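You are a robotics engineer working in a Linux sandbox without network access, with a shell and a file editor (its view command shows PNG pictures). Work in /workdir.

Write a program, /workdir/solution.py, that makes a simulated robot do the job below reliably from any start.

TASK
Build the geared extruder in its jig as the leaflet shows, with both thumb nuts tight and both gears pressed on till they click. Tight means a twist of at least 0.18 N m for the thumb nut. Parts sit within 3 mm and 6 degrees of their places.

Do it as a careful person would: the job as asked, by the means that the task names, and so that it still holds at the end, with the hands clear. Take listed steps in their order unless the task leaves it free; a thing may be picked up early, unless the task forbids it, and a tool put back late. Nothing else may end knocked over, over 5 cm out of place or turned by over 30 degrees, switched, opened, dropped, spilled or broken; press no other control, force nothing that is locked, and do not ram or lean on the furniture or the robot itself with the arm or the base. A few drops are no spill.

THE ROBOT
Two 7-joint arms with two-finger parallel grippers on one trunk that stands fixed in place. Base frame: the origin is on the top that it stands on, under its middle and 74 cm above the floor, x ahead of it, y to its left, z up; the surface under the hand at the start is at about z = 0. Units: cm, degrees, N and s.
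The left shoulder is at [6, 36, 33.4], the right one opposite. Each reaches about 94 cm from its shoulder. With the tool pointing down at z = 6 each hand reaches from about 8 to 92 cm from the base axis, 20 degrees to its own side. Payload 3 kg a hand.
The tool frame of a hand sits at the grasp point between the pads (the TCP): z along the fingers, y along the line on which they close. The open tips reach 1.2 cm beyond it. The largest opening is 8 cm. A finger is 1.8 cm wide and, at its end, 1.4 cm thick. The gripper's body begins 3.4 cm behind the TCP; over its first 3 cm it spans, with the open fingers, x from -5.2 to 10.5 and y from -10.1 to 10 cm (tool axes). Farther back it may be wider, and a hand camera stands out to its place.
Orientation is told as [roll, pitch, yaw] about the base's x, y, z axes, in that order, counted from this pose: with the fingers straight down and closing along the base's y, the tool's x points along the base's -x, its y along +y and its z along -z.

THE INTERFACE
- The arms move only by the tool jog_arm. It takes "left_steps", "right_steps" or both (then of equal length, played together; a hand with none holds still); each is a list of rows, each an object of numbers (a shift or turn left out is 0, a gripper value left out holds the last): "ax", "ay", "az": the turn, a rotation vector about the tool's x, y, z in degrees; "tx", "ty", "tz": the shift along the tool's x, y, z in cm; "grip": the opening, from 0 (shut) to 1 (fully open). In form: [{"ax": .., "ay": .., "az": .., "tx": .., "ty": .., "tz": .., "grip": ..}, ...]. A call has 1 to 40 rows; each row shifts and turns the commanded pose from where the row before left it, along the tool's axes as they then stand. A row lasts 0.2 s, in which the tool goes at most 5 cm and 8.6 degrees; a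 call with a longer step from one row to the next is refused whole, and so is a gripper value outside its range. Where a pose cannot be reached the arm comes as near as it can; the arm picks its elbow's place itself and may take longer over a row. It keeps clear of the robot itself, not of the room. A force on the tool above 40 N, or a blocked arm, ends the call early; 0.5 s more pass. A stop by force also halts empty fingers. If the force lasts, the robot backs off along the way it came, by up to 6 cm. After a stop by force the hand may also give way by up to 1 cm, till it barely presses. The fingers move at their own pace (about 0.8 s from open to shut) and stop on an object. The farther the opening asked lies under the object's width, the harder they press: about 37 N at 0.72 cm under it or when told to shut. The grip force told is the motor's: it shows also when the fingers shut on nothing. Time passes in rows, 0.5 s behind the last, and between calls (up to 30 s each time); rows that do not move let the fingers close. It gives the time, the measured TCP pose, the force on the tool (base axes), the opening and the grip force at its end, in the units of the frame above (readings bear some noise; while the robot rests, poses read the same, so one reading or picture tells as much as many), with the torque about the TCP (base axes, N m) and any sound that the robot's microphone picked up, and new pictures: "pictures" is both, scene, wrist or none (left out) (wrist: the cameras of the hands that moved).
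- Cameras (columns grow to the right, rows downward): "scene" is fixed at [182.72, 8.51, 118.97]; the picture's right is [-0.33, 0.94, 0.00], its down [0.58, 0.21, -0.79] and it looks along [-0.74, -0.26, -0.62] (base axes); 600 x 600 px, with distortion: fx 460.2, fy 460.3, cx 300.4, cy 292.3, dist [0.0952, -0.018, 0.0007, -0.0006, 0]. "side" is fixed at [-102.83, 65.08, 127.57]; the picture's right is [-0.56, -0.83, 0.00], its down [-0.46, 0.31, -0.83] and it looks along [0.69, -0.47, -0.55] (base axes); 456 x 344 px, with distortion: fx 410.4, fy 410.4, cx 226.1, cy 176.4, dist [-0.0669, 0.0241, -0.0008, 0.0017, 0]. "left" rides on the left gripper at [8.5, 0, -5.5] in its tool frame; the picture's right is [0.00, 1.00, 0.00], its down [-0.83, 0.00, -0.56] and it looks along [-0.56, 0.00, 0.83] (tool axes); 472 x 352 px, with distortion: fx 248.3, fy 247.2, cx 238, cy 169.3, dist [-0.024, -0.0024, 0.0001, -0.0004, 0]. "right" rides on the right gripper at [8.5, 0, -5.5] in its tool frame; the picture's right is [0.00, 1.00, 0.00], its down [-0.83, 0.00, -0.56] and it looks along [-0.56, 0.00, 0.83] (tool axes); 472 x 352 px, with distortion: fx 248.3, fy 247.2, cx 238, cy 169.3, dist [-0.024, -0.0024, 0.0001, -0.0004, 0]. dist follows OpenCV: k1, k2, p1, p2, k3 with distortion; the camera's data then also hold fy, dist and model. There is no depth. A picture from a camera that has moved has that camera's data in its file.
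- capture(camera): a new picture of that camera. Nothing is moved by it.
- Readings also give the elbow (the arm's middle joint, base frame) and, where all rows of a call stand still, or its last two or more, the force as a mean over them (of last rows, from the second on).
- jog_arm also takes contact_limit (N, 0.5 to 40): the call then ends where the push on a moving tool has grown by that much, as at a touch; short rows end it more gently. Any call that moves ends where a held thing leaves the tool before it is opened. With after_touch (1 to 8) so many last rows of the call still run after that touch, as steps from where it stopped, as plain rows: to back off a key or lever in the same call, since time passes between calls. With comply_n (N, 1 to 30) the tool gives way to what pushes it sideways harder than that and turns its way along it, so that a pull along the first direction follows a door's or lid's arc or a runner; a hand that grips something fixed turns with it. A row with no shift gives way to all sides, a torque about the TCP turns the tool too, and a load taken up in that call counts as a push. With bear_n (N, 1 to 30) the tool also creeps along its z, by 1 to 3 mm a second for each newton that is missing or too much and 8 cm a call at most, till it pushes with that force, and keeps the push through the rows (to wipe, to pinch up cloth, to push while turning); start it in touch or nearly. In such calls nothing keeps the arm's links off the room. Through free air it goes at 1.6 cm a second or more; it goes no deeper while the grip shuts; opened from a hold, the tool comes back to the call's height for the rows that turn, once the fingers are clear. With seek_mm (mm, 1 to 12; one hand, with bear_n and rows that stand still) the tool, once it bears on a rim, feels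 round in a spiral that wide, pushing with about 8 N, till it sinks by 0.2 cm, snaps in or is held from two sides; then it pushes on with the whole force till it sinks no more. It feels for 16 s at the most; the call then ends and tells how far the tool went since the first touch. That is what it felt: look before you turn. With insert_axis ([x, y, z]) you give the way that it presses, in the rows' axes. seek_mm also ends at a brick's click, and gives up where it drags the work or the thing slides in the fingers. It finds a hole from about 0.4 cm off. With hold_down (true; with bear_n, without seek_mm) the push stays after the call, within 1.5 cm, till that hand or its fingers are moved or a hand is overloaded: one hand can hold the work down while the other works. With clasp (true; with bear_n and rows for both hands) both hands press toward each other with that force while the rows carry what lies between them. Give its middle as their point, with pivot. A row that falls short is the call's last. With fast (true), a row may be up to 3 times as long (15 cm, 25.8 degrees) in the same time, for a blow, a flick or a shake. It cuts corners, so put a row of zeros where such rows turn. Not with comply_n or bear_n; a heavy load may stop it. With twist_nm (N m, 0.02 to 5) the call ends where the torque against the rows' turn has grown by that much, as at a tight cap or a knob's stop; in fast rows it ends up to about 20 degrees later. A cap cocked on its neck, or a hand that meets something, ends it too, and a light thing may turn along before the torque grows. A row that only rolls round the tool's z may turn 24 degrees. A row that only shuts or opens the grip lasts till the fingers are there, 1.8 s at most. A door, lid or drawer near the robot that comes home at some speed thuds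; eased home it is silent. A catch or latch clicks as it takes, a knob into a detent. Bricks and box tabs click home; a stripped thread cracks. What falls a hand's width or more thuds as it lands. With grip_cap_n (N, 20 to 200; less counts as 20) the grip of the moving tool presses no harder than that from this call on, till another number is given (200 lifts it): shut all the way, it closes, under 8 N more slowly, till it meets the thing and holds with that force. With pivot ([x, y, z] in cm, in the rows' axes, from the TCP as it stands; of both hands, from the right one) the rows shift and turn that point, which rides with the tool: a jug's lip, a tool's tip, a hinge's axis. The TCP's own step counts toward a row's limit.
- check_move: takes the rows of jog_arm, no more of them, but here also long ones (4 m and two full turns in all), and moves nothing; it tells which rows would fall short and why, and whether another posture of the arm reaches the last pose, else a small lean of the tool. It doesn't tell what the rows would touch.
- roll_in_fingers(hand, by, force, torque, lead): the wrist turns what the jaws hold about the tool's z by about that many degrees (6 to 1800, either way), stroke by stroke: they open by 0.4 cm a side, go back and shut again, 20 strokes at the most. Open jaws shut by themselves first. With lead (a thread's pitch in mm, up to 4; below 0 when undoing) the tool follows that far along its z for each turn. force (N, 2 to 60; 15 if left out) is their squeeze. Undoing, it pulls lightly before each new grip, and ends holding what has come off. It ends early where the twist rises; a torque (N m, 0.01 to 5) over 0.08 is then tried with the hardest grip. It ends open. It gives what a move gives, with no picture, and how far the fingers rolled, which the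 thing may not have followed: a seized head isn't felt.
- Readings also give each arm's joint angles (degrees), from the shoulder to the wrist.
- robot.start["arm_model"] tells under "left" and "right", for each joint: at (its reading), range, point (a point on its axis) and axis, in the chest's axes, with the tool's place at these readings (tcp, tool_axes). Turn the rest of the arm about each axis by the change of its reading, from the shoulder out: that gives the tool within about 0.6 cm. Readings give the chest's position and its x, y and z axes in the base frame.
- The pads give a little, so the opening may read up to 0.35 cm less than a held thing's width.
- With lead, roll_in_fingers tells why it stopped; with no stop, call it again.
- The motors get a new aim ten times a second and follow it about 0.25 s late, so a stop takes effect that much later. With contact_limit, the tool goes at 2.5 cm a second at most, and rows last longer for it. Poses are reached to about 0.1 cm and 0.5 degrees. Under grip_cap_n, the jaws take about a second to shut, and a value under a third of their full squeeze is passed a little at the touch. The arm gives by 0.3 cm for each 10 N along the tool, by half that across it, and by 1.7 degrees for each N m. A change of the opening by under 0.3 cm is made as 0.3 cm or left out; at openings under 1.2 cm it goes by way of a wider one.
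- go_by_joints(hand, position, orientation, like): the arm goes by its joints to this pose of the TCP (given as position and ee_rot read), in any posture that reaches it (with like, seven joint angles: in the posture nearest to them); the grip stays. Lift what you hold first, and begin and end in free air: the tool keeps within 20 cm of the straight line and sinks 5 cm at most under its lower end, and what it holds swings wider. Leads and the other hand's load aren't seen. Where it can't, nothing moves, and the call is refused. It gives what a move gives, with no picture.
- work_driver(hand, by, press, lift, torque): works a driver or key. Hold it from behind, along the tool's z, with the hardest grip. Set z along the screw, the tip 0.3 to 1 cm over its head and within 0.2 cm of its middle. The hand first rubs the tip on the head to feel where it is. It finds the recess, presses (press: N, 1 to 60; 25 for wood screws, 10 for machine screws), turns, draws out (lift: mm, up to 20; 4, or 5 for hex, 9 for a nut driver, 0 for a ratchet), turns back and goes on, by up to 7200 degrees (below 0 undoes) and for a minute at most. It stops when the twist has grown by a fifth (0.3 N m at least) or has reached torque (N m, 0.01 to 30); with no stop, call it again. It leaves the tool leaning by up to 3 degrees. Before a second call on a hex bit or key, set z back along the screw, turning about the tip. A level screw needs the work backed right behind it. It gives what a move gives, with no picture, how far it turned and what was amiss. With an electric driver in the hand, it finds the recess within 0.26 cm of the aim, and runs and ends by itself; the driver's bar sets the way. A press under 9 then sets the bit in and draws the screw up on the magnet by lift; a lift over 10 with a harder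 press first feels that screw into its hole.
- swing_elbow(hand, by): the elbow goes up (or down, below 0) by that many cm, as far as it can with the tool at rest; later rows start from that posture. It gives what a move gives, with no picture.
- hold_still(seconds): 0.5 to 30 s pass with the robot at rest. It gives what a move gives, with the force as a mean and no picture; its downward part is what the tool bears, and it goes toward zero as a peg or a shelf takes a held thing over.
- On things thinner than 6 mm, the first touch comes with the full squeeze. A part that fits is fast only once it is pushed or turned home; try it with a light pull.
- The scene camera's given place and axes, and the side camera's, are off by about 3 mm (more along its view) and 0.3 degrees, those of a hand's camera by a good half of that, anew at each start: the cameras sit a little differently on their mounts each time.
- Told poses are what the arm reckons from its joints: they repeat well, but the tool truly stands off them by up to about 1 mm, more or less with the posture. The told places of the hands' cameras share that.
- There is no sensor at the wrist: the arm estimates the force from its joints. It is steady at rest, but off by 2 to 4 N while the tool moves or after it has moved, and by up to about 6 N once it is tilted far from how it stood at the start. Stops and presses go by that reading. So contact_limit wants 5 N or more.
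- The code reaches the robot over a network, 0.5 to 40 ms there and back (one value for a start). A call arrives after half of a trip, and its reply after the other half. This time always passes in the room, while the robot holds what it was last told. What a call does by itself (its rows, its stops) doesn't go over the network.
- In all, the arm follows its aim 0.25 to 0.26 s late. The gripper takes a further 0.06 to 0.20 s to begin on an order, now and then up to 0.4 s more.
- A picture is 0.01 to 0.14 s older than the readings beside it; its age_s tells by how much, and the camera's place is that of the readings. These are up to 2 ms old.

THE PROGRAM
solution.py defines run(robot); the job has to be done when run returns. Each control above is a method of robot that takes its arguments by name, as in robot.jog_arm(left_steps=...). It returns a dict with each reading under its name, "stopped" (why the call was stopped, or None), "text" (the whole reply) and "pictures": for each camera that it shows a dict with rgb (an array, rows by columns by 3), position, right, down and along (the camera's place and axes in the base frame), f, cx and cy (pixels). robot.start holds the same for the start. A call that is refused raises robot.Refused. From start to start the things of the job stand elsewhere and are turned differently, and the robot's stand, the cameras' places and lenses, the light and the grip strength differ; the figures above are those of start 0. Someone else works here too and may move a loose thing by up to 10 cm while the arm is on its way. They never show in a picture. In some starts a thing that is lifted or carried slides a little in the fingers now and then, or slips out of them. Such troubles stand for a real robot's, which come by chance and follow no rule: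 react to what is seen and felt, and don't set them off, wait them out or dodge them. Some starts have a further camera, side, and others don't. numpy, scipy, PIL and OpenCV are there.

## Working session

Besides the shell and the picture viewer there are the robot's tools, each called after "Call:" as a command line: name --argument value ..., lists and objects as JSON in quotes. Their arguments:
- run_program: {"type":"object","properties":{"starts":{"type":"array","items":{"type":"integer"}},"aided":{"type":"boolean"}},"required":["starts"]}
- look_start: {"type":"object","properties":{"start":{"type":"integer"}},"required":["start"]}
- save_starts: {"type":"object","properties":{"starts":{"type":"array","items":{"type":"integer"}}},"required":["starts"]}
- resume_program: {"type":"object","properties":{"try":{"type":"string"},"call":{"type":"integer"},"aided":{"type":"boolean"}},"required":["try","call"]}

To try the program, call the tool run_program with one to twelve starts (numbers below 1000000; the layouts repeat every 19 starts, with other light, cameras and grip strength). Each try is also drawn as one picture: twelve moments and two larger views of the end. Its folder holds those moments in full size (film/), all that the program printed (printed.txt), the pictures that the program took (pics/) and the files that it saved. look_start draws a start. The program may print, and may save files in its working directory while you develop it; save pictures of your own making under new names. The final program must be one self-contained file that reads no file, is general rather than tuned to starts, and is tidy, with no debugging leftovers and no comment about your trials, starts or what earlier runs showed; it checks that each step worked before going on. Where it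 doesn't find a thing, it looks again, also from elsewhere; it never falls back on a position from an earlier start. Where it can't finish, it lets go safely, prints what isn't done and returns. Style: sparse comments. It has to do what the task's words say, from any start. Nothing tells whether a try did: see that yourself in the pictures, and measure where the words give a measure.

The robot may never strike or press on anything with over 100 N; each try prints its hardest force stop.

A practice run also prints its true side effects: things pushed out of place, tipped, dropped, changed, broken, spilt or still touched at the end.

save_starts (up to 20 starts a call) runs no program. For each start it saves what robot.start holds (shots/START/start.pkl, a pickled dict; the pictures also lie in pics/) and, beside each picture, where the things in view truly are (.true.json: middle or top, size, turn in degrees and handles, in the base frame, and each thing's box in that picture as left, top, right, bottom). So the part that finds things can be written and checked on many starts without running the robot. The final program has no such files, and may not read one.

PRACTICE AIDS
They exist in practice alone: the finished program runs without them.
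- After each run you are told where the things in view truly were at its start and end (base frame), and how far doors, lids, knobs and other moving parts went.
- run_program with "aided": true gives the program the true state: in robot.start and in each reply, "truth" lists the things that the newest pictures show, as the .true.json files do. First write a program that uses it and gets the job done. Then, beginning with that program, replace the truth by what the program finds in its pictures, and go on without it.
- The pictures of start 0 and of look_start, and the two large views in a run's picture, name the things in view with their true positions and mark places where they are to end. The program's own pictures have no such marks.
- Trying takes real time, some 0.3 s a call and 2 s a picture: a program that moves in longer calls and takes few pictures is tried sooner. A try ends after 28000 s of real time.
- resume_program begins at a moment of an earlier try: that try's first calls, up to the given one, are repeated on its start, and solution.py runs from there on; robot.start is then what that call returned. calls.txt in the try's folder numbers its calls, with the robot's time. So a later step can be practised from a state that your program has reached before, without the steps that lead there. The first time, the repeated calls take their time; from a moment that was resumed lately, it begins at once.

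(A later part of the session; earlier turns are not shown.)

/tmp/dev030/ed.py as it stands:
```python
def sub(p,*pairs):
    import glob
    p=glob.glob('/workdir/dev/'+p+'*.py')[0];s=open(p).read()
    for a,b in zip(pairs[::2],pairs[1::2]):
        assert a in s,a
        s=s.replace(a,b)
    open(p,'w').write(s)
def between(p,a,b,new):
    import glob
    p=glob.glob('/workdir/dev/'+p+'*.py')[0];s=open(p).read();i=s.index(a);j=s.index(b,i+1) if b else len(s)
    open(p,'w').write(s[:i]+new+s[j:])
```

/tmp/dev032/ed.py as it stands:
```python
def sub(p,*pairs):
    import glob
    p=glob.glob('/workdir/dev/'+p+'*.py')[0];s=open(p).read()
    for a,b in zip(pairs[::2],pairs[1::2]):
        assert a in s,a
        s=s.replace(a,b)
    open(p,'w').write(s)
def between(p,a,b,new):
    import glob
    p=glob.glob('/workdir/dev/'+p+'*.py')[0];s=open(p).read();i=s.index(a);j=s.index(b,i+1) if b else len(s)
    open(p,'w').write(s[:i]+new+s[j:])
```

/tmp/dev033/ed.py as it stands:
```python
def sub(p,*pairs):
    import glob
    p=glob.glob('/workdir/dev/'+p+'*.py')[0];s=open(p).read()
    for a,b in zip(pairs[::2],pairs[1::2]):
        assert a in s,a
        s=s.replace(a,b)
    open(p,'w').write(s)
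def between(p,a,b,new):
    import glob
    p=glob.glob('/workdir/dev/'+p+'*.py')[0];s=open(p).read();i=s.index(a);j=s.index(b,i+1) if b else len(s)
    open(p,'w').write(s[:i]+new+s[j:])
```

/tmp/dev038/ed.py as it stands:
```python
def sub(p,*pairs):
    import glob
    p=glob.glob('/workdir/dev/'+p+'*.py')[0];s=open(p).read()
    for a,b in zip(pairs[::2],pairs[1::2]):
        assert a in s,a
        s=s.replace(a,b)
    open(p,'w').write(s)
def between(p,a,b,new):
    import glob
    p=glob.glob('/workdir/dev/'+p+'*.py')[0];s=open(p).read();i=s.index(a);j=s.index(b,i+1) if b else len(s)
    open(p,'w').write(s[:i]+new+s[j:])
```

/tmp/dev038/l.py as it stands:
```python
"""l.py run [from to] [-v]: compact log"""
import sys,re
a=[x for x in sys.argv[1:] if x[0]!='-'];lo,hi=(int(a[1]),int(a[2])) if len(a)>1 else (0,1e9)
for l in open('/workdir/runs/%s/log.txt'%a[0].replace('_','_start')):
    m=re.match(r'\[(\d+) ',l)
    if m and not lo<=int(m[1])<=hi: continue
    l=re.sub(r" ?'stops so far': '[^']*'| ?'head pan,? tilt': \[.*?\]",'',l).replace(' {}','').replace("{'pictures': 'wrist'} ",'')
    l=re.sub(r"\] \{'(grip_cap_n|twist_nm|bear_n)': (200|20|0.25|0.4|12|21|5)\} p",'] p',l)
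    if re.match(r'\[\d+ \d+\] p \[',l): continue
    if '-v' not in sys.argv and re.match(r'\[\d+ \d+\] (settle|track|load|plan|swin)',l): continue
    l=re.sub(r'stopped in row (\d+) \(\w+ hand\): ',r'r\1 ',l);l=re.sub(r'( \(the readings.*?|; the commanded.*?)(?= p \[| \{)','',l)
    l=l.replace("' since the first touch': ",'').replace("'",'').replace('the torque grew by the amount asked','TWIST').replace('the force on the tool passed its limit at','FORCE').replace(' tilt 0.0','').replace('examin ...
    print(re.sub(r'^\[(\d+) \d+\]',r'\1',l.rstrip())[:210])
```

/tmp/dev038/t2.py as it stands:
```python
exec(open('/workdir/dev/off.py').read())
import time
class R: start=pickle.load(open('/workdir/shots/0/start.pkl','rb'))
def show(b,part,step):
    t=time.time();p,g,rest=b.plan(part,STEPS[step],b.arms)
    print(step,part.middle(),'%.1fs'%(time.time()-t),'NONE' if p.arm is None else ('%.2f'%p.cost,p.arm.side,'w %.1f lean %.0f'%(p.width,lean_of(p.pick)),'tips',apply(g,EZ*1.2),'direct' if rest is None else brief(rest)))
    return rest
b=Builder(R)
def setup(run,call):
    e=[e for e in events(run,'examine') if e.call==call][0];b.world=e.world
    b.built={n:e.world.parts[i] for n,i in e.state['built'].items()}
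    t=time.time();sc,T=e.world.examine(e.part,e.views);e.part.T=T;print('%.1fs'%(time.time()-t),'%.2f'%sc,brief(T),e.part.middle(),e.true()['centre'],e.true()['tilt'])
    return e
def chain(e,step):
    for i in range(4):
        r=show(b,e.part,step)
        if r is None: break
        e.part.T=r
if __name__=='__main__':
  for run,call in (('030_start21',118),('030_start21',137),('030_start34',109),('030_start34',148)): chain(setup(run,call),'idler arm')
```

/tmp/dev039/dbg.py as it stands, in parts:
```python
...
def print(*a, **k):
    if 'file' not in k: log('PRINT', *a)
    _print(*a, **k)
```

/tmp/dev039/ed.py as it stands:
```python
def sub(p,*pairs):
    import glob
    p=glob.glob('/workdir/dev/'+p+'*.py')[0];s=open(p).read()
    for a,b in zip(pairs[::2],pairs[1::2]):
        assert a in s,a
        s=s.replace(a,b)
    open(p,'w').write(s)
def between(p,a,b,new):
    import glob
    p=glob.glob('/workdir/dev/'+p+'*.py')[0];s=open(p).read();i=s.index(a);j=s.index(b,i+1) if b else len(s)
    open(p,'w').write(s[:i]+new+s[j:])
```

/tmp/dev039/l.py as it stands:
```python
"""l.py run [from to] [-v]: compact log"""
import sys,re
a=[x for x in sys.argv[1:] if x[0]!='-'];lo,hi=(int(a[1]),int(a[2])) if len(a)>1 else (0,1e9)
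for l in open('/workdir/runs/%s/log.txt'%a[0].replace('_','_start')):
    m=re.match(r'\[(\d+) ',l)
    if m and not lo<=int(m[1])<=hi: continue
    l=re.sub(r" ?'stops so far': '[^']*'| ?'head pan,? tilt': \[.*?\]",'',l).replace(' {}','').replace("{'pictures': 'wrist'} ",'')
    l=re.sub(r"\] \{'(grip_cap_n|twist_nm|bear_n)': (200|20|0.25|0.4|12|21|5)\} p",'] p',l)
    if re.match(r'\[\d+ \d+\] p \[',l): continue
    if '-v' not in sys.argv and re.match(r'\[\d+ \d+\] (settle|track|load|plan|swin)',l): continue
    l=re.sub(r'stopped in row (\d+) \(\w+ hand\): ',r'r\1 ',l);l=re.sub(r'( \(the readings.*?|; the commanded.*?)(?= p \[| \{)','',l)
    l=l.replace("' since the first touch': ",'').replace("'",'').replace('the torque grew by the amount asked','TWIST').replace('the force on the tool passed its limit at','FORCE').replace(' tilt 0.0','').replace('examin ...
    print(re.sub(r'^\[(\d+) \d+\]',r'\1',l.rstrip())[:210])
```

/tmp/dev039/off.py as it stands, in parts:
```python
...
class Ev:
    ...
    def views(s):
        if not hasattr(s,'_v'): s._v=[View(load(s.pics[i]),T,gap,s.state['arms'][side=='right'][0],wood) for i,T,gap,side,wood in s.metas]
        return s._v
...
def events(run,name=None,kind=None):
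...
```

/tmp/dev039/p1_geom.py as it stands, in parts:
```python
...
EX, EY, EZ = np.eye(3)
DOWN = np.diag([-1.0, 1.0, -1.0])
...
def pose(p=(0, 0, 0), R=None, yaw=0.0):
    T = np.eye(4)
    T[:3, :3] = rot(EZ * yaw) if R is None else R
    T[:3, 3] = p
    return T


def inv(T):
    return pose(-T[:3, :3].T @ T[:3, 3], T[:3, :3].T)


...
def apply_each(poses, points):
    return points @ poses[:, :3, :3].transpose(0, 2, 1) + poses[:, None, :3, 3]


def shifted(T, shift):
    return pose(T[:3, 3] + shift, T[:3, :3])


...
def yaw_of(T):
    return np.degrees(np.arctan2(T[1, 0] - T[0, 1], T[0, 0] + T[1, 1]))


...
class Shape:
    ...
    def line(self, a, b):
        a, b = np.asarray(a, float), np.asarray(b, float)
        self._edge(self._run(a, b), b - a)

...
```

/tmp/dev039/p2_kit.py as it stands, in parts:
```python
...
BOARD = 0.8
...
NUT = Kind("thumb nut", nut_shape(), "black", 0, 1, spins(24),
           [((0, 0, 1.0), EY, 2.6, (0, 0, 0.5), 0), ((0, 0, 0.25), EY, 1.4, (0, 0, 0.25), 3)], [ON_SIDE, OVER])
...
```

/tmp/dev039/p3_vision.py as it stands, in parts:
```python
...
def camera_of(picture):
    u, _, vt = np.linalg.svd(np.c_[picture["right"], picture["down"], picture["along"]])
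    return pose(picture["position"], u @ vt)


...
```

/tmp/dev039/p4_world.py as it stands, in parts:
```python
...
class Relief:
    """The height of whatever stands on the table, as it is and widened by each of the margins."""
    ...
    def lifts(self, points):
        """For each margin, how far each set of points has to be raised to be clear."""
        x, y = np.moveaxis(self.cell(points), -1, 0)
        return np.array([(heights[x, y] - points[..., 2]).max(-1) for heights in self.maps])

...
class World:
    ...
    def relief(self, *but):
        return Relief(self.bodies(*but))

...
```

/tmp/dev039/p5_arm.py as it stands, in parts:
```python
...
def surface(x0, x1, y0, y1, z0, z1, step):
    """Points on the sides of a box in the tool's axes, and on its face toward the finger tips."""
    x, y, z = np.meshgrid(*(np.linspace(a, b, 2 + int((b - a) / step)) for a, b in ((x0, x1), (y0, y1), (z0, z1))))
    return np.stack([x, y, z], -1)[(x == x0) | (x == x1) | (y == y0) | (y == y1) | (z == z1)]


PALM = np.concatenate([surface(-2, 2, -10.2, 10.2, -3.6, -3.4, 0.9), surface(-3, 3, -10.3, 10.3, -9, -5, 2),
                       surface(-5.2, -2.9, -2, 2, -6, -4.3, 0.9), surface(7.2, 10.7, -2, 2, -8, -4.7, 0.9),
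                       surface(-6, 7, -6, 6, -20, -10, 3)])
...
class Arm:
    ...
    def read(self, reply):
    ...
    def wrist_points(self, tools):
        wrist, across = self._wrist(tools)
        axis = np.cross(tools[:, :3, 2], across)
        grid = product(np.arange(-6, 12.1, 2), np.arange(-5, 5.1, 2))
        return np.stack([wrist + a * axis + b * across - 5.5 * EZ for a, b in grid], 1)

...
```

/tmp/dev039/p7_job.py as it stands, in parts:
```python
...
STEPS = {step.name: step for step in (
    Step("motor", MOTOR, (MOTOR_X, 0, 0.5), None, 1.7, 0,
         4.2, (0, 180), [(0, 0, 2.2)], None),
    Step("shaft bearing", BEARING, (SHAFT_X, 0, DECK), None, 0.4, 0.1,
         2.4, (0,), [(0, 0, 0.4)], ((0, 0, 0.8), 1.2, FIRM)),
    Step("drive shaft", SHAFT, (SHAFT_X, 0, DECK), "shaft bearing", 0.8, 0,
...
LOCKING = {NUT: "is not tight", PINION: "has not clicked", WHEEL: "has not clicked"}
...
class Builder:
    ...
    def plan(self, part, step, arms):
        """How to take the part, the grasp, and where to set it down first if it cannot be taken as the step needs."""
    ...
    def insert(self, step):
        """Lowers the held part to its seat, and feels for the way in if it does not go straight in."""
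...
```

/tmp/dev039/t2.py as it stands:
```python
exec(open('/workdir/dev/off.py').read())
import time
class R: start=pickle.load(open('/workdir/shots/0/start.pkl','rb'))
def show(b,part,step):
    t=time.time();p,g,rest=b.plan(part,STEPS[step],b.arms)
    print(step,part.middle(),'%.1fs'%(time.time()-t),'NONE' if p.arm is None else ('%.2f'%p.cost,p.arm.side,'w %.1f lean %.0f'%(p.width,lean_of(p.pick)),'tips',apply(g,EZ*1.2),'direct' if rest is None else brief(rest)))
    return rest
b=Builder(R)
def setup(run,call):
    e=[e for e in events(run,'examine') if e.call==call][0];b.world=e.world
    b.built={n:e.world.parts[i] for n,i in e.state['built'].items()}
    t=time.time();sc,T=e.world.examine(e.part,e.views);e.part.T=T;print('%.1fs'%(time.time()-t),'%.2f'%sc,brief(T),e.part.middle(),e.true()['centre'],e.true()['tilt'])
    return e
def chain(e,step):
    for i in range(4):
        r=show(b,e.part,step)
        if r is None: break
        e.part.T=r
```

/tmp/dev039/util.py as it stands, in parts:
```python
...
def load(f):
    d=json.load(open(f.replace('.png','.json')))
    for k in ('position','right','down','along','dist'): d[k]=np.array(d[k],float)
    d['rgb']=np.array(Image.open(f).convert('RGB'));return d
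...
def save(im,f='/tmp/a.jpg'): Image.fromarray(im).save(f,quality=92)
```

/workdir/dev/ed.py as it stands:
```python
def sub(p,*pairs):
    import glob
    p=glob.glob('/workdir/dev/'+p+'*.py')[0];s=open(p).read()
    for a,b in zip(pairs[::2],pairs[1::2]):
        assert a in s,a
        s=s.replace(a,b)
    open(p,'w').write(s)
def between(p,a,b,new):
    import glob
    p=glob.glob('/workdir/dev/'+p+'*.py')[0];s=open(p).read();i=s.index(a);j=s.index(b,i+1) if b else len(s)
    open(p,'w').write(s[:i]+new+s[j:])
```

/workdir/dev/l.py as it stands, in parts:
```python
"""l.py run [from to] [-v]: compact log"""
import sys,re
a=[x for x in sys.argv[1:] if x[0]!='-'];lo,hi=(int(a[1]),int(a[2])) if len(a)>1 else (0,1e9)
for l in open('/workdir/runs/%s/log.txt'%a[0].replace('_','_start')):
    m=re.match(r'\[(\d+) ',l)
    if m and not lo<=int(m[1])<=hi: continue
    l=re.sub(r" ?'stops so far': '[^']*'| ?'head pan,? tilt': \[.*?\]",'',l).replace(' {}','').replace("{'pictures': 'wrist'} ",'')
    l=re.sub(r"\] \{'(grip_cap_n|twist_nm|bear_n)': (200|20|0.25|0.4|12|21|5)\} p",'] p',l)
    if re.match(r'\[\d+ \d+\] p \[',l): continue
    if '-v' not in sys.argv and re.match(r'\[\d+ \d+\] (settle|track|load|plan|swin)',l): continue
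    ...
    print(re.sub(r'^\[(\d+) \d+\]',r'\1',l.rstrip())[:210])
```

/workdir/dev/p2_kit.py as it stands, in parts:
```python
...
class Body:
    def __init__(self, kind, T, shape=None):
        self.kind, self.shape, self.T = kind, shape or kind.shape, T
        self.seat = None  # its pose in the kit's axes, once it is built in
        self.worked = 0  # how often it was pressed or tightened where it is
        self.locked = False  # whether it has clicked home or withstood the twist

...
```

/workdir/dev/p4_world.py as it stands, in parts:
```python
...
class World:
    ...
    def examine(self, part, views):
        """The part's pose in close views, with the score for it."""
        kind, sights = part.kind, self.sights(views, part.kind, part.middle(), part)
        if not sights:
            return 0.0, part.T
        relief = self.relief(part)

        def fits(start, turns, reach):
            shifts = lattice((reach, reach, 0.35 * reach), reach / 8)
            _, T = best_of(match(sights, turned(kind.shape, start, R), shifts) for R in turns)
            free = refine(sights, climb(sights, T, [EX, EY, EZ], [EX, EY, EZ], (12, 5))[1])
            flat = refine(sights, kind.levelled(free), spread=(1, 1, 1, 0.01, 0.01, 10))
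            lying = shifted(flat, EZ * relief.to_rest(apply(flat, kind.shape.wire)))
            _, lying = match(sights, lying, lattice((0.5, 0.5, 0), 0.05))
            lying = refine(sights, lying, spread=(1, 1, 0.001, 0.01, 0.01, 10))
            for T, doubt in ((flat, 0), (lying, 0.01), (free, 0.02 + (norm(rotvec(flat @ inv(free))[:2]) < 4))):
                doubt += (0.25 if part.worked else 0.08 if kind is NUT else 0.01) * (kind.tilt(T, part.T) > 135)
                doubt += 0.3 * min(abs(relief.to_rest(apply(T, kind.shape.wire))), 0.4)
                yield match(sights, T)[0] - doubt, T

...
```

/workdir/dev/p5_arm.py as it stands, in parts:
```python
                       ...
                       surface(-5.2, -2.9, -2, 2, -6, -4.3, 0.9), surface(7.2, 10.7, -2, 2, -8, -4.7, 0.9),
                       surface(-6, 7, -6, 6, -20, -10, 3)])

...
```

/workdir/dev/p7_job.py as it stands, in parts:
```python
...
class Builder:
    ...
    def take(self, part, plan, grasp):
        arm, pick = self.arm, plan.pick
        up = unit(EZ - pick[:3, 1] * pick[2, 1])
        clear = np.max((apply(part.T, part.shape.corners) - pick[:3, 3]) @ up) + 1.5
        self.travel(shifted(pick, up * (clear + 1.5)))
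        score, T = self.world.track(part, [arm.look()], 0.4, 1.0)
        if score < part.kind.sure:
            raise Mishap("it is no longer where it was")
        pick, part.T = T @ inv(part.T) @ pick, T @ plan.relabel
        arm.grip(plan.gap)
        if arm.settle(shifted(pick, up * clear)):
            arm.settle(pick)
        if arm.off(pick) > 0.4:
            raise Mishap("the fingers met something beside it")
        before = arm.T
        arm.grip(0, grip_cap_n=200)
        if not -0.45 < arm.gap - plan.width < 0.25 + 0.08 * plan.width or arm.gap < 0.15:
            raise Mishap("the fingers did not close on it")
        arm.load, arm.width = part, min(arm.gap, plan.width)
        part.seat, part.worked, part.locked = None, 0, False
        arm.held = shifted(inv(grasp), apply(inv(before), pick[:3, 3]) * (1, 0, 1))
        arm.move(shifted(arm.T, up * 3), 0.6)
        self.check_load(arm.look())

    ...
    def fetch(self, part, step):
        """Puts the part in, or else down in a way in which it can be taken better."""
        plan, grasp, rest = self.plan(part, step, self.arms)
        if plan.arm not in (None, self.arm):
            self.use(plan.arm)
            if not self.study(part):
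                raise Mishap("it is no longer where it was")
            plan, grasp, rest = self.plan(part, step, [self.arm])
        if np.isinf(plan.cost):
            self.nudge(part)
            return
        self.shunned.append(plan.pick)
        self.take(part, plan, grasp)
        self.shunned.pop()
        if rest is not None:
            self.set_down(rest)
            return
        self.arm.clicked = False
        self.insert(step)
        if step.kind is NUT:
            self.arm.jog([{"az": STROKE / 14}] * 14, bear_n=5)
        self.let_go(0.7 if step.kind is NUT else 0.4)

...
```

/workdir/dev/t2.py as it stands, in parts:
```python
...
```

View /tmp/a.jpg

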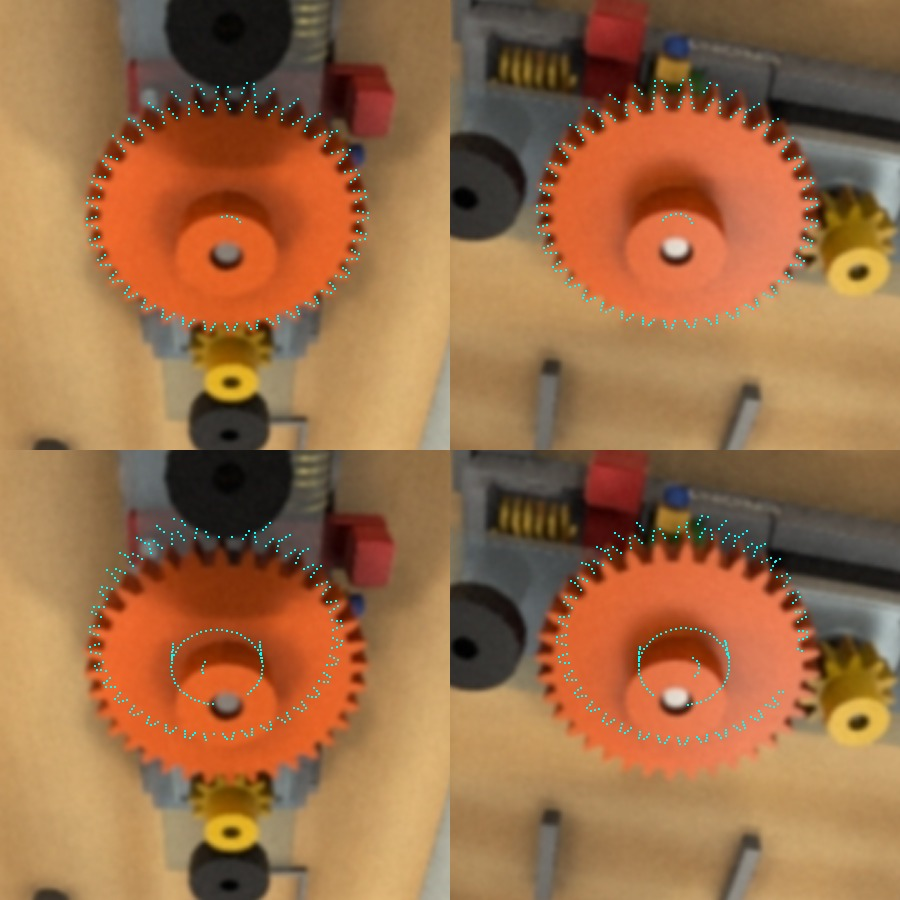

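```bash
cd /workdir && cat > /tmp/e.py <<'E'
exec(open('dev/ed.py').read())
sub('p2','''        self.worked = 0  #''','''        self.placed = False  # whether it was put in by a grip whose width told which side is up
        self.worked = 0  #''')
sub('p4','''        relief = self.relief(part)

        def fits''','''        relief = self.relief(part)
        overturned = 0.25 if part.worked or part.placed else 0.08 if kind is NUT else 0.01

        def fits''')
sub('p4','''(0.25 if part.worked else 0.08 if kind is NUT else 0.01) * (kind''','''overturned * (kind''')
sub('p7','''part.seat, part.worked, part.locked = None, 0, False''','''part.seat, part.placed, part.worked, part.locked = None, False, 0, False''')
sub('p7','''        self.insert(step)
        if step.kind is NUT:''','''        self.insert(step)
        part.placed = step.kind in LOCKING
        if step.kind is NUT:''')
E
python3 /tmp/e.py
python3 - <<'E'
import glob,numpy as np,cv2
from PIL import Image
fs=sorted(glob.glob('runs/039_start119/film/*.png'))
ims=[]
for f in fs:
    im=np.array(Image.open(f).convert('RGB'));print(im.shape,end=' ')
    im=cv2.resize(im[170:440,220:490],(350,350),interpolation=cv2.INTER_CUBIC);cv2.putText(im,f.split('/')[-1][:-4],(3,14),0,.5,(255,255,255),1)
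    cv2.line(im,(50,0),(50,350),(0,255,255),1);ims.append(im)
Image.fromarray(np.vstack([np.hstack(ims[i:i+4]) for i in range(0,12,4)])).save('/tmp/a.jpg',quality=88)
E
```

```text
(400, 640, 3) (400, 640, 3) (400, 640, 3) (400, 640, 3) (400, 640, 3) (400, 640, 3) (400, 640, 3) (400, 640, 3) (400, 640, 3) (400, 640, 3) (400, 640, 3) (400, 640, 3) 
```

View /tmp/a.jpg

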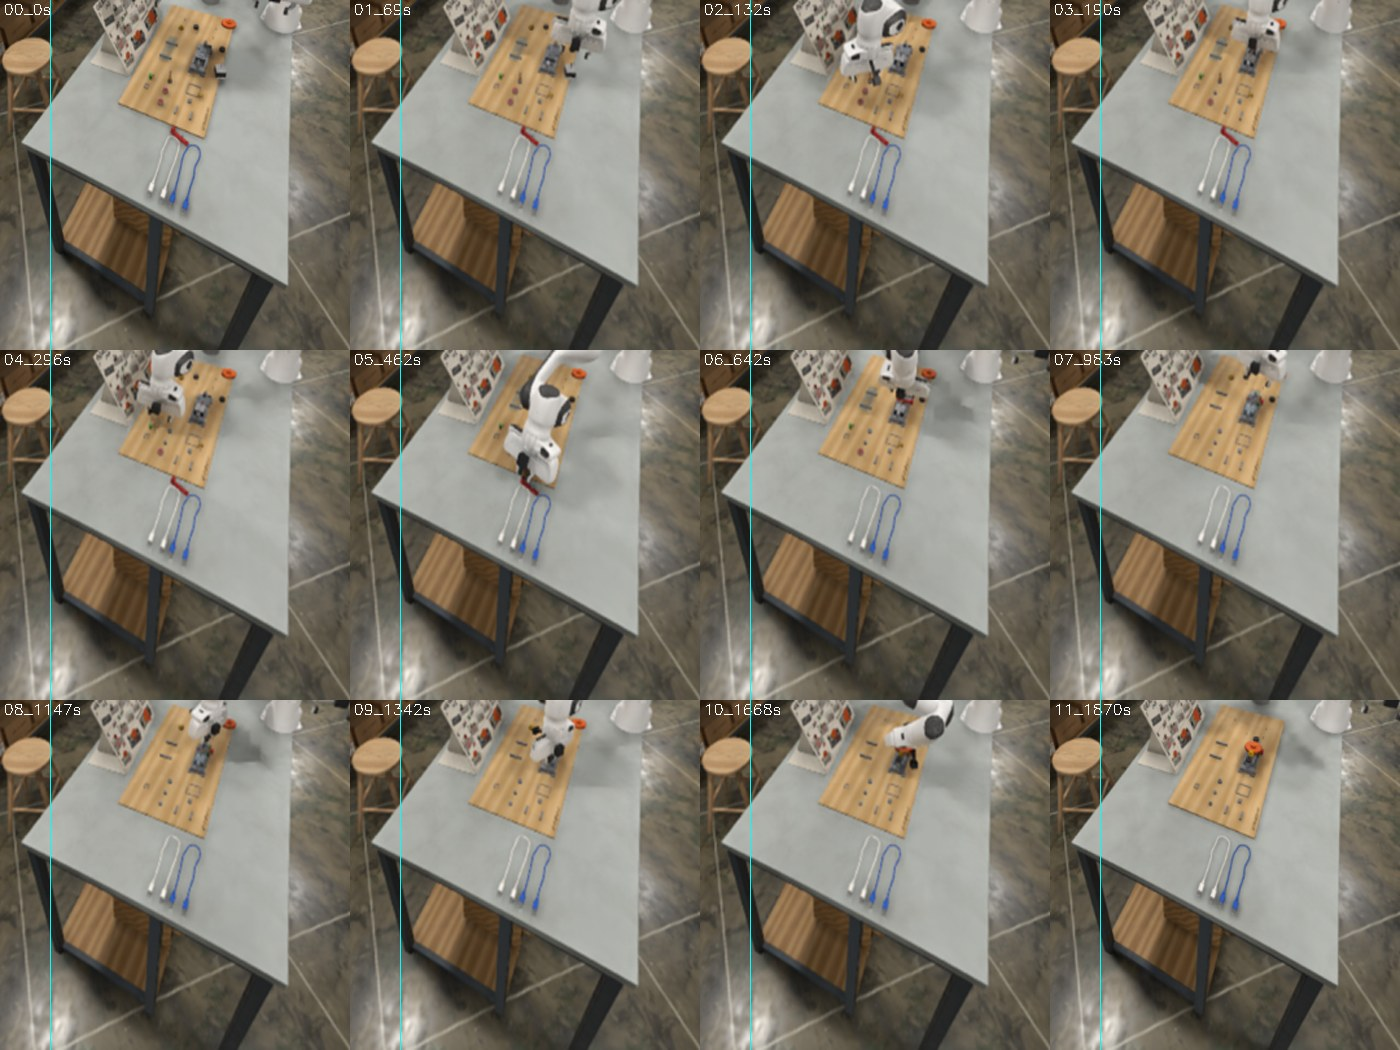

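```bash
cd /workdir && python3 - <<'E'
import glob,numpy as np,cv2,json
from PIL import Image
fs=sorted(glob.glob('runs/039_start119/film/*.png'))
g=lambda f:np.array(Image.open(f).convert('L')).astype(np.float32)
t=g(fs[0])[172:215,298:325]
for f in fs:
    r=cv2.matchTemplate(g(f)[162:225,288:335],t,cv2.TM_CCOEFF_NORMED);_,m,_,l=cv2.minMaxLoc(r);print(f.split('/')[-1],'%.2f'%m,np.array(l)-10)
fs=sorted([f for f in glob.glob('runs/039_start119/pics/*.png') if '/000_' not in f],key=lambda f:int(f.split('/')[-1].split('_')[0]))
for f in fs:
    j=json.load(open(f[:-3]+'json'));p=np.array(j['position']);R=np.c_[j['right'],j['down'],j['along']]
    z=R@np.array([0,-0.56,0.83]);x=R@np.array([0,-0.83,-0.56]);tcp=p-8.5*x+5.5*z
    if 'right' in f or tcp[1]<-8: print(f.split('/')[-1][:-4],tcp.round(0),z.round(2),end=' | ')
E
```

```text
00_0s.png 1.00 [0 0]
01_69s.png 0.91 [0 0]
02_132s.png 0.74 [0 0]
03_190s.png 0.91 [0 0]
04_296s.png 0.77 [0 0]
05_462s.png 0.82 [-2 -1]
06_642s.png 0.81 [-2 -1]
07_983s.png 0.82 [-2 -1]
08_1147s.png 0.83 [-2 -1]
09_1342s.png 0.81 [-2 -1]
10_1668s.png 0.82 [-2 -1]
11_1870s.png 0.81 [-2 -1]
134_left [63. -9.  8.] [ 0. -0. -1.] | 136_left [63. -9.  8.] [ 0. -0. -1.] | 139_left [62. -9.  5.] [ 0. -0. -1.] | 145_left [62. -9.  5.] [ 0. -0. -1.] | 296_right [50.  6. 12.] [-0.42  0.   -0.91] | 298_right [47.  6. 12.] [ 0. -0. -1.] | 300_right [48.  5. 12.] [-0.  0. -1.] | 302_right [49.  6. 12.] [-0.01 -0.   -1.  ] | 305_right [75. -3.  8.] [-0.  0. -1.] | 307_right [74. -3.  8.] [ 0.23  0.11 -0.97] | 309_right [76. -3.  6.] [ 0.  0. -1.] | 315_right [76. -3.  6.] [-0.01  0.   -1.  ] | 322_right [69.  1.  7.] [ 0.01  0.   -1.  ] | 324_right [68.  1.  7.] [-0.  0. -1.] | 326_right [71. -1.  5.] [-0.  0. -1.] | 332_right [71. -1.  5.] [ 0.  0. -1.] | 334_right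 [44.  6.  8.] [-0.  0. -1.] | 343_right [45.  6. 11.] [ 0.01 -0.   -1.  ] | 345_right [45.  6. 11.] [-0.  0. -1.] | 357_right [45.  6. 11.] [ 0.01  0.   -1.  ] | 359_right [45.  6. 11.] [ 0.  0. -1.] | 361_right [44.  6. 12.] [-0. -0. -1.] | 363_right [46.  9. 11.] [-0.22 -0.25 -0.94] | 396_left [ 66. -11.   8.] [ 0. -0. -1.] | 398_left [ 66. -11.   8.] [-0.01 -0.   -1.  ] | 400_left [ 66. -11.   6.] [ 0.   -0.01 -1.  ] | 406_left [ 66. -11.   6.] [ 0. -0. -1.] | 420_left [49. -8. 12.] [-0.   -0.01 -1.  ] | 424_left [48. -9.  5.] [ 0.  0. -1.] | 431_left [48. -9.  6.] [ 0.01 -0.   -1.  ] | 457_right [38. 14.  8.] [-0.  0. -1.] | 459_right [37. 14.  8.] [-0.01 -0.   -1.  ] | 461_right [38. 13.  5.] [ 0.    0.01 -1.  ] | 467_right [38. 13.  5.] [ 0.01 -0.   -1.  ] | 469_right [41.  6. 10.] [ 0.01 -0.   -1.  ] | 479_right [42.  6. 14.] [ 0.  0. -1.] | 481_right [41.  7. 14.] [-0.  0. -1.] | 530_right [41.  6. 14.] [ 0.    0.01 -1.  ] | 532_right [41.  6. 14.] [-0.01 -0.   -1.  ] | 617_left [31. -8.  8.] [-0.01 -0.   -1.  ] | 619_left [31. -8.  8.] [ 0.   -0.01 -1.  ] | 
```

```bash
cd /workdir && awk '$2>290 && $2<465 {printf "%s:%s:%s ", $1,$2,substr($4,1,3)}' runs/039_start119/calls.txt; echo; python3 - <<'E'
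import glob,numpy as np,cv2,json
from PIL import Image
fs=sorted([f for f in glob.glob('runs/039_start119/pics/*.png') if '/000_' not in f],key=lambda f:int(f.split('/')[-1].split('_')[0]))
ims=[]
for f in fs:
    n=int(f.split('/')[-1].split('_')[0])
    if not 130<=n<=200: continue
    j=json.load(open(f[:-3]+'json'));p=np.array(j['position']);R=np.c_[j['right'],j['down'],j['along']]
    z=R@np.array([0,-0.56,0.83]);x=R@np.array([0,-0.83,-0.56]);tcp=p-8.5*x+5.5*z
    print(n,tcp.round(0),'z',z.round(2),'x',x.round(2))
    im=cv2.resize(np.array(Image.open(f).convert('RGB')),(283,211),interpolation=cv2.INTER_AREA);cv2.putText(im,str(n),(3,14),0,.5,(255,255,255),1);ims.append(im)
while len(ims)%5: ims.append(0*ims[0])
Image.fromarray(np.vstack([np.hstack(ims[i:i+5]) for i in range(0,len(ims),5)])).save('/tmp/a.jpg',quality=88)
E
grep -n -A10 "^def leaflet_shape" dev/p2_kit.py
```

```text
112:295.9:jog 113:296.6:jog 114:298.9:jog 115:300.8:jog 116:302.8:jog 117:303.9:jog 118:306.0:jog 119:306.8:jog 120:313.8:jog 121:314.5:jog 122:316.6:jog 123:319.7:jog 124:321.3:jog 125:323.6:jog 126:325.1:jog 127:329.5:jog 128:330.2:jog 129:333.7:jog 130:334.4:jog 131:346.7:jog 132:347.4:jog 133:349.2:jog 134:351.1:jog 135:353.1:jog 136:354.0:jog 137:355.4:jog 138:357.5:jog 139:358.2:jog 140:365.8:jog 141:366.5:jog 142:368.5:jog 143:371.2:jog 144:372.3:jog 145:374.6:jog 146:376.2:jog 147:379.7:jog 148:380.5:jog 149:383.9:jog 150:384.6:jog 151:389.5:jog 152:390.2:jog 153:391.8:jog 154:393.8:jog 155:396.3:jog 156:397.4:jog 157:399.7:jog 158:400.5:jog 159:404.9:jog 160:405.7:jog 161:408.9:jog 162:412.3:jog 163:413.7:jog 164:416.1:jog 165:417.6:jog 166:418.9:jog 167:419.6:jog 168:423.1:jog 169:423.8:jog 170:438.6:jog 171:439.3:jog 172:442.7:jog 173:443.5:jog 174:455.8:jog 175:456.6:jog 176:460.4:jog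 177:462.3:jog 178:464.2:jog 
132 [64.  2. 21.] z [-0.34 -0.   -0.94] x [-0.94  0.    0.34]
134 [63. -9.  8.] z [ 0. -0. -1.] x [-0.94  0.34 -0.  ]
136 [63. -9.  8.] z [ 0. -0. -1.] x [ 0.17  0.99 -0.  ]
139 [62. -9.  5.] z [ 0. -0. -1.] x [-1.    0.06 -0.  ]
145 [62. -9.  5.] z [ 0. -0. -1.] x [-1.    0.04 -0.  ]
148 [62. -6.  4.] z [ 0.05  0.02 -1.  ] x [0.86 0.5  0.06]
155 [61. -7.  8.] z [-0. -0. -1.] x [ 0.77  0.64 -0.  ]
158 [61. -7.  8.] z [ 0.   -0.01 -1.  ] x [-0.5   0.87 -0.01]
160 [62. -6.  5.] z [-0.46 -0.21 -0.87] x [ 0.78  0.37 -0.5 ]
168 [62. -6.  5.] z [-0.45 -0.22 -0.87] x [ 0.78  0.38 -0.5 ]
170 [36. -4.  7.] z [ 0.    0.89 -0.46] x [0.01 0.46 0.89]
178 [36. -3. 10.] z [ 0.01 -0.01 -1.  ] x [ 0.17  0.99 -0.01]
180 [36. -3. 10.] z [ 0. -0. -1.] x [-0.94  0.35 -0.  ]
182 [36. -3.  9.] z [-0.  0. -1.] x [0.25 0.97 0.  ]
189 [36. -3.  8.] z [-0.   -0.01 -1.  ] x [ 0.26  0.97 -0.01]
191 [46.  6. 10.] z [ 0.  0. -1.] x [-1.   -0.01 -0.  ]
199 [47.  6. 12.] z [ 0.01  0.   -1.  ] x [-1.  0. -0.]
60:def leaflet_shape():
61-    """Origin at the middle of its lower edge; it leans back toward -y."""
62-    s = Shape(0.6)
63-    s.box(-21, 21, -29.7, 0, -0.4, 0, at=pose(R=rot(EX * -62)), edges="t")
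64-    return s
65-
66-
67-def finger_shape(gap):
68-    """The fingers, in the tool's axes."""
69-    s = Shape()
70-    for turn in spins(2):
```

View /tmp/a.jpg

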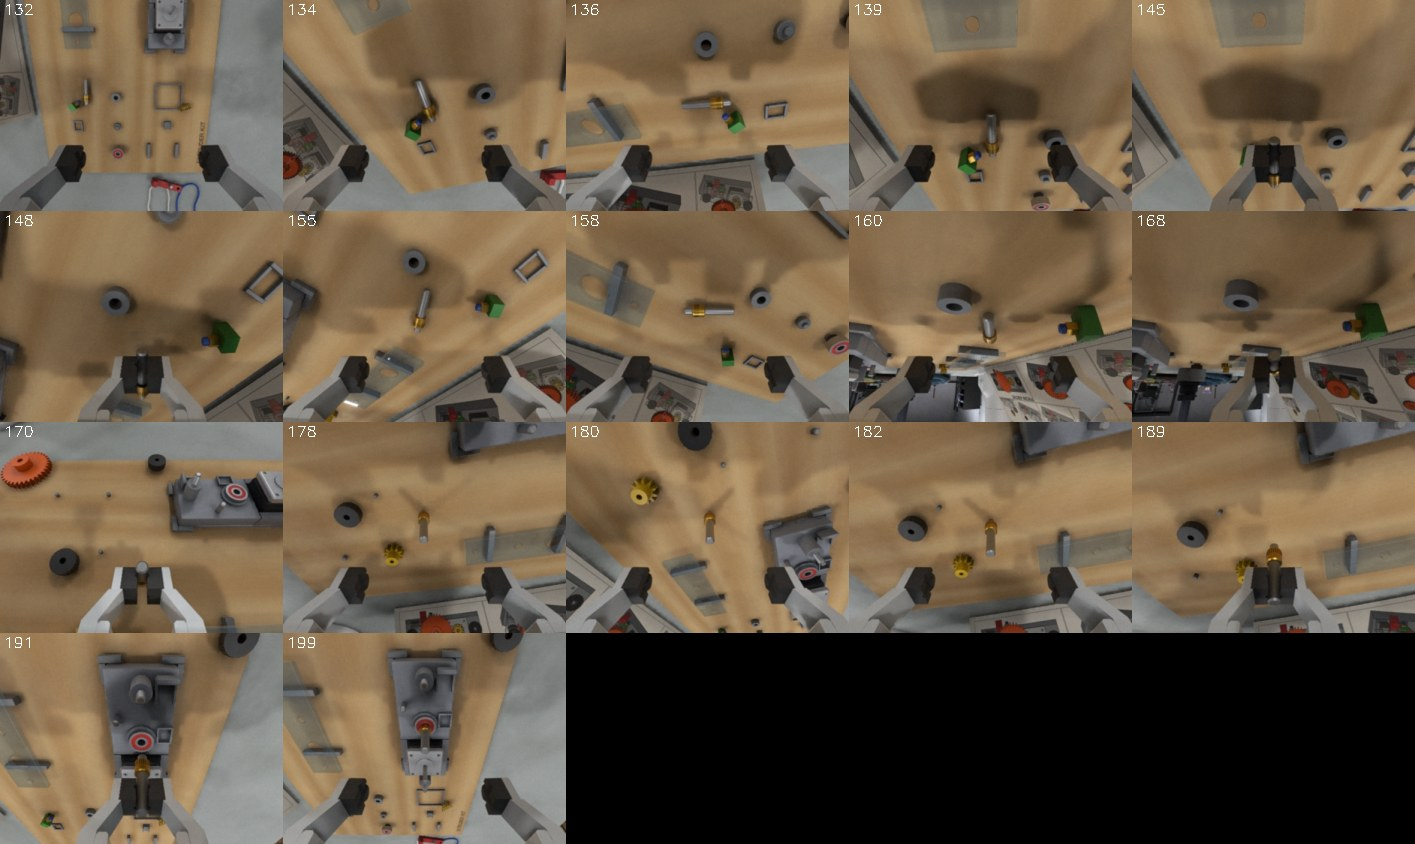

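```bash
cd /workdir && cat > /tmp/v.py <<'E'
exec(open('/workdir/dev/off.py').read())
st=pickle.load(open('/workdir/shots/0/start.pkl','rb'))
class R: start=st
arm=Arm(R,'left')
d=load('/workdir/runs/039_start119/pics/170_left.png');T=camera_of(d)@inv(arm.mount)
e=events('038_start88','examine')[0]
print('leaflet model',e.world.leaflet.T[:3,3],[t['centre'] for t in e.truth if 'leaflet' in t['name']])
tc=[t['centre'] for t in e.truth if 'leaflet' in t['name']]
off=e.world.leaflet.T[:3,3]-(tc[0] if tc else 0)
print(off)
w=World(pose((47.7,6,BOARD)));w.leaflet.T=pose(np.array([47.4,-29.9,13.3])+off) if tc else w.leaflet.T
rl=Relief([w.leaflet])
for dz in (0,-2.3):
    X=shifted(T,EZ*dz)[None]
    print(dz,'old',arm.lifts(rl,X,0.8,1.8).ravel(),'tail',rl.lifts(apply_each(X,surface(-4.5,4.5,-4.5,4.5,-29,-20,3))).ravel())
E
python3 /tmp/v.py; grep -n "PALM" dev/p*.py
```

```text
leaflet model [ 47.39 -21.36   0.4 ] [[49.3, -30.8, 13.3]]
[ -1.91   9.44 -12.9 ]
0 old [-0.72 -0.72 -0.72  1.81  1.81] tail [6.46 6.65 6.84 7.21 8.34]
-2.3 old [1.28 1.28 1.28 3.5  3.5 ] tail [ 8.76  8.95  9.14  9.51 10.64]
dev/p5_arm.py:29:PALM = np.concatenate([surface(-2, 2, -10.2, 10.2, -3.6, -3.4, 0.9), surface(-3, 3, -10.3, 10.3, -9, -5, 2),
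dev/p5_arm.py:122:        bulk = np.concatenate([apply_each(tools, PALM), self.wrist_points(tools)], 1)
dev/p6_plan.py:4:PALM_CORNERS = PALM[ConvexHull(PALM).vertices]
dev/p6_plan.py:14:        hand = np.r_[finger_points(width + 0.3, width + 0.3), PALM[PALM[:, 2] > -5]]
dev/p6_plan.py:66:    totals[(puts[..., 2, :3] @ PALM_CORNERS.T).min(-1) + puts[..., 2, 3] < BOARD] = np.inf
```

```bash
cd /workdir && cat > /tmp/e.py <<'E'
exec(open('dev/ed.py').read())
sub('p5','''surface(-6, 7, -6, 6, -20, -10, 3)])''','''surface(-6, 7, -6, 6, -20, -10, 3), surface(-4.5, 4.5, -4.5, 4.5, -29, -21, 3)])''')
E
python3 /tmp/e.py; cat > /tmp/v.py <<'E'
exec(open('/workdir/dev/off.py').read())
for d in sorted(glob.glob('/workdir/runs/03[248]_start*')):
    try: ev=pickle.load(open(d+'/events.pkl','rb'))
    except Exception: continue
    e=[e for e in ev if e[0]=='examine' and any('leaflet' in t['name'] for t in e[4])]
    if not e: continue
    e=e[0];t=[t for t in e[4] if 'leaflet' in t['name']][0];L=e[3]['leaflet']
    print(d[-11:],L[:3,3]-t['centre'],'%.1f'%yaw_of(L),t.get('yaw',t.get('turn')),t['centre'])
E
python3 /tmp/v.py
```

```text
032_start38 [ -0.64   9.5  -12.9 ] -0.3 180.0 [47.5, -30.2, 13.3]
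032_start40 [ -0.09   9.57 -12.9 ] -0.0 -180.0 [47.7, -29.5, 13.3]
032_start42 [  0.58   9.48 -12.9 ] 0.7 -179.0 [44.4, -29.8, 13.3]
032_start45 [  2.2    9.52 -12.9 ] -0.1 -180.0 [45.7, -31.0, 13.3]
032_start46 [  1.01   9.46 -12.9 ] -1.0 179.0 [46.3, -31.0, 13.3]
032_start47 [  4.13   9.42 -12.9 ] 0.4 -180.0 [44.9, -31.0, 13.3]
032_start48 [ -1.32   9.44 -12.9 ] -0.3 180.0 [50.1, -30.5, 13.3]
032_start49 [  0.49   9.53 -12.9 ] 2.0 -178.0 [47.3, -30.4, 13.3]
032_start51 [ -0.21   9.44 -12.9 ] 1.5 -178.0 [42.1, -31.1, 13.3]
032_start52 [  3.24   9.53 -12.9 ] 0.1 180.0 [45.0, -30.9, 13.3]
032_start53 [  2.46   9.36 -12.9 ] -1.8 178.0 [45.2, -31.1, 13.3]
032_start61 [  3.12   9.42 -12.9 ] -0.1 180.0 [44.4, -30.3, 13.3]
038_start72 [  2.52   9.39 -12.9 ] -1.8 178.0 [45.2, -31.1, 13.3]
038_start73 [ -1.18   9.54 -12.9 ] 0.7 -179.0 [49.1, -31.5, 13.3]
038_start74 [ -2.45   9.49 -12.9 ] -0.5 179.0 [49.8, -30.7, 13.3]
038_start75 [  2.22   9.49 -12.9 ] -0.1 180.0 [45.6, -31.3, 13.3]
038_start76 [  0.02   9.49 -12.89] -0.4 180.0 [47.5, -30.2, 13.3]
038_start77 [ -3.     9.42 -12.9 ] 1.9 -178.0 [50.7, -30.4, 13.3]
038_start78 [  0.16   9.5  -12.9 ] 0.1 180.0 [47.7, -29.5, 13.3]
038_start79 [  1.85   9.61 -12.9 ] 2.3 -178.0 [46.1, -30.7, 13.3]
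038_start80 [  2.99   9.45 -12.9 ] -0.1 180.0 [44.4, -30.3, 13.3]
038_start85 [  2.07   9.57 -12.9 ] 0.3 -180.0 [44.9, -31.1, 13.3]
038_start87 [  0.6    9.5  -12.89] 2.0 -178.0 [47.3, -30.4, 13.3]
038_start88 [ -1.91   9.44 -12.9 ] 0.8 -179.0 [49.3, -30.8, 13.3]
```

```bash
cd /workdir && sed -n '/def box/,/def cylinder/p' dev/p1_geom.py; for s in 74 76; do echo == $s; n=$(grep -n "did not get there" runs/038_start$s/log.txt | head -1 | cut -d: -f1); sed -n "$((n-6)),$((n+5))p" runs/038_start$s/log.txt | cut -c1-330; done; grep -c "did not get there" runs/03[2-8]*/printed.txt | grep -v ":0"
```

```text
    def box(self, x0, x1, y0, y1, z0, z1, **options):
        self.prism(rectangle(x0, x1, y0, y1), z0, z1, **options)

    def cylinder(self, radius, z0, z1, x=0.0, y=0.0, at=np.eye(4), edges="tbs", tint=False):
== 74
[376 1011] === STEP 10 second thumb nut real 1946
[376 1011] plan 3.57 left gap 4.0 yaw -117 lean 0 direct
[379 1026] {' as far as the arm can': "row 9 (row 9: the arm would meet the robot's body; short by 0.0 cm and 5.0 degrees)"} p [16.5 -16.27 7.39] F [-1.0 0.3 -1.1] Tz -0.17 gap 7.99 [80.3 30.7 -1.7 114.0 1.0 55.4 28.5]
[380 1027] examine thumb nut 0.79 [15.91 -13.83 0.8] yaw -19.0 tilt 0.0 | true [15.9 -13.8 1.6] yaw 84.0 tilt 0 err [0.01 -0.03 -0.05]
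[380 1027] plan 3.56 left gap 4.0 yaw -129 lean 0 direct
[381 1033] {' as far as the arm can': 'row 5 (row 5: the arm would meet the other arm; short by 1.8 cm and 0.0 degrees)'} p [16.53 -16.23 20.17] F [1.7 -0.8 -1.4] Tz -0.09 gap 7.99 [60.4 18.5 19.5 112.5 -6.0 70.2 33.5]
[382 1034] PRINT second thumb nut: the arm did not get there (None)
[382 1034] >> recover
[385 1038] plan 3.60 left gap 4.0 yaw -99 lean 0 direct
[389 1047] examine thumb nut 0.79 [15.88 -13.82 0.87] yaw 12.0 tilt 0.0 | true [15.9 -13.8 1.6] yaw 84.0 tilt 0 err [-0.02 -0.02 0.02]
[389 1047] plan 3.61 left gap 4.0 yaw -98 lean 0 direct
[391 1062] track thumb nut 0.78 moved [0.01 -0.01 -0.] -0.0
== 76
[710 1956] >> set_down
[712 1965] load gap 2.24 score 0.46 change [0.02 -0. -0.] [0. 0.01 -0.03] | true [22.8 0.1 3.9] yaw -35.0 tilt 2 err [-0.05 -0.03 0.01]
[713 1967] settle [-2 -3 3 2]
[714 1970] TOUCH p [22.25 -0.69 3.26] F [-1.4 -1.4 3.5] Tz 0.22 gap 2.24
[717 1975] plan 0.32 left gap 3.8 yaw -109 lean 0 direct
[718 1977] {' as far as the arm can': 'row 5 (row 5: the arm would meet the other arm; short by 1.2 cm and 0.0 degrees)'} p [22.25 -0.5 20.45] F [-1.7 -0.2 2.3] Tz 0.22 gap 7.99 [64.2 15.7 18.7 124.5 -35.0 95.7 -20.2]
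[719 1978] PRINT Looking at the large gear: the arm did not get there (None)
[722 1988] examine large gear 0.78 [22.67 0.1 0.8] yaw -8.6 tilt 0.0 | true [22.7 0.1 1.9] yaw -35.0 tilt 0 err [-0.03 -0. -0.05]
[722 1988] plan 0.33 left gap 3.8 yaw -114 lean 0 direct
[724 1995] track large gear 0.76 moved [0.03 -0.04 0.] 0.1
[726 2000] settle [-5 3 4 1]
[727 2002] settle [4 1 -3 0]
runs/032_start51/printed.txt:1
runs/033_start13/printed.txt:1
runs/033_start2/printed.txt:2
runs/033_start3/printed.txt:5
runs/034_start104/printed.txt:2
runs/035_start104/printed.txt:6
runs/035_start66/printed.txt:3
runs/035_start69/printed.txt:1
runs/035_start70/printed.txt:2
runs/038_start74/printed.txt:1
runs/038_start76/printed.txt:1
```

```bash
cd /workdir && cat > /tmp/v.py <<'E'
exec(open('/workdir/dev/t2.py').read())
def why(start,goal,arm,relief):
    for height in np.arange(min(start[2, 3], goal[2, 3]), 50):
        high = [shifted(T, EZ * max(0, height - T[2, 3])) for T in (start, goal)]
        way = np.array(arm.way(*high, 0.8))
        parts={'palm':apply_each(way,PALM[PALM[:,2]>-20.5]),'tail':apply_each(way,PALM[PALM[:,2]<-20.5]),'wrist':arm.wrist_points(way)}
        l={k:relief.lifts(v)[-1].max() for k,v in parts.items()}
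        if height==min(start[2, 3], goal[2, 3]) or max(l.values())<-1:
            print('%.1f'%height,{k:round(float(v),1) for k,v in l.items()},'yaws',[round(yaw_of(T@pose(R=DOWN))) for T in way[::len(way)//5]])
            k=max(l,key=l.get);P=parts[k].reshape(-1,3);i=relief.lifts(P[:,None])[-1].argmax();print('  worst',k,P[i])
        if max(l.values())<-1: break
e=setup('038_start74',380)
p,g,rest=b.plan(e.part,STEPS['second thumb nut'],b.arms[:1])
print(e.views[-1].tool[:3,3],p.pick[:3,3],p.cost)
why(e.views[-1].tool,shifted(p.pick,EZ*3.5),b.arms[0],b.world.relief())
E
python3 /tmp/v.py; python3 dev/l.py 038_76 700 718 -v | cut -c1-200
```

```text
2.1s 0.79 [ 15.91 -13.83   0.8 ] yaw -19.0 tilt 0.0 [ 15.91 -13.83   1.55] [15.9, -13.8, 1.6] 0
[ 16.5  -16.26   7.38] [ 15.91 -13.83   2.3 ] 3.86402893813291
5.8 {'palm': -6.9, 'tail': -24.5, 'wrist': 78.0} yaws [-52, -67, -85, -103, -120, -129]
  worst wrist [ 1.45 -2.63 21.  ]
702 ex large gear 0.62 [34.9 -7.25 4.38] yaw 25.3 tilt 90.4 | true [35.8 -6.8 4.4] yaw -60.0 tilt 90 err [0. 0.08 -0.03]
702 plan 4.34 left gap 3.8 yaw -148 lean 31 tips [0.15 0. 1.81] via [22.69 0.04 0.8] yaw 60.0
704 track large gear 0.74 moved [-0.05 0.02 0.] -0.3
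706 settle [2 -3 0 4]
707 settle [4 0 -5 2]
710 load gap 2.28 score 0.83 change [-0.03 0.01 -0.] [-0.03 0.01 0.26] | true [35.9 -7.0 7.3] yaw -60.0 tilt 90 err [-0.04 0.03 0.07]
710 >> set_down
712 load gap 2.24 score 0.46 change [0.02 -0. -0.] [0. 0.01 -0.03] | true [22.8 0.1 3.9] yaw -35.0 tilt 2 err [-0.05 -0.03 0.01]
713 settle [-2 -3 3 2]
714 TOUCH p [22.25 -0.69 3.26] F [-1.4 -1.4 3.5] Tz 0.22 gap 2.24
717 plan 0.32 left gap 3.8 yaw -109 lean 0 direct
718 { as far as the arm can: row 5 (row 5: the arm would meet the other arm; short by 1.2 cm and 0.0 degrees)} p [22.25 -0.5 20.45] F [-1.7 -0.2 2.3] Tz 0.22 gap 7.99 [64.2 15.7 18.7 124.5 -35.0 95.7 
```

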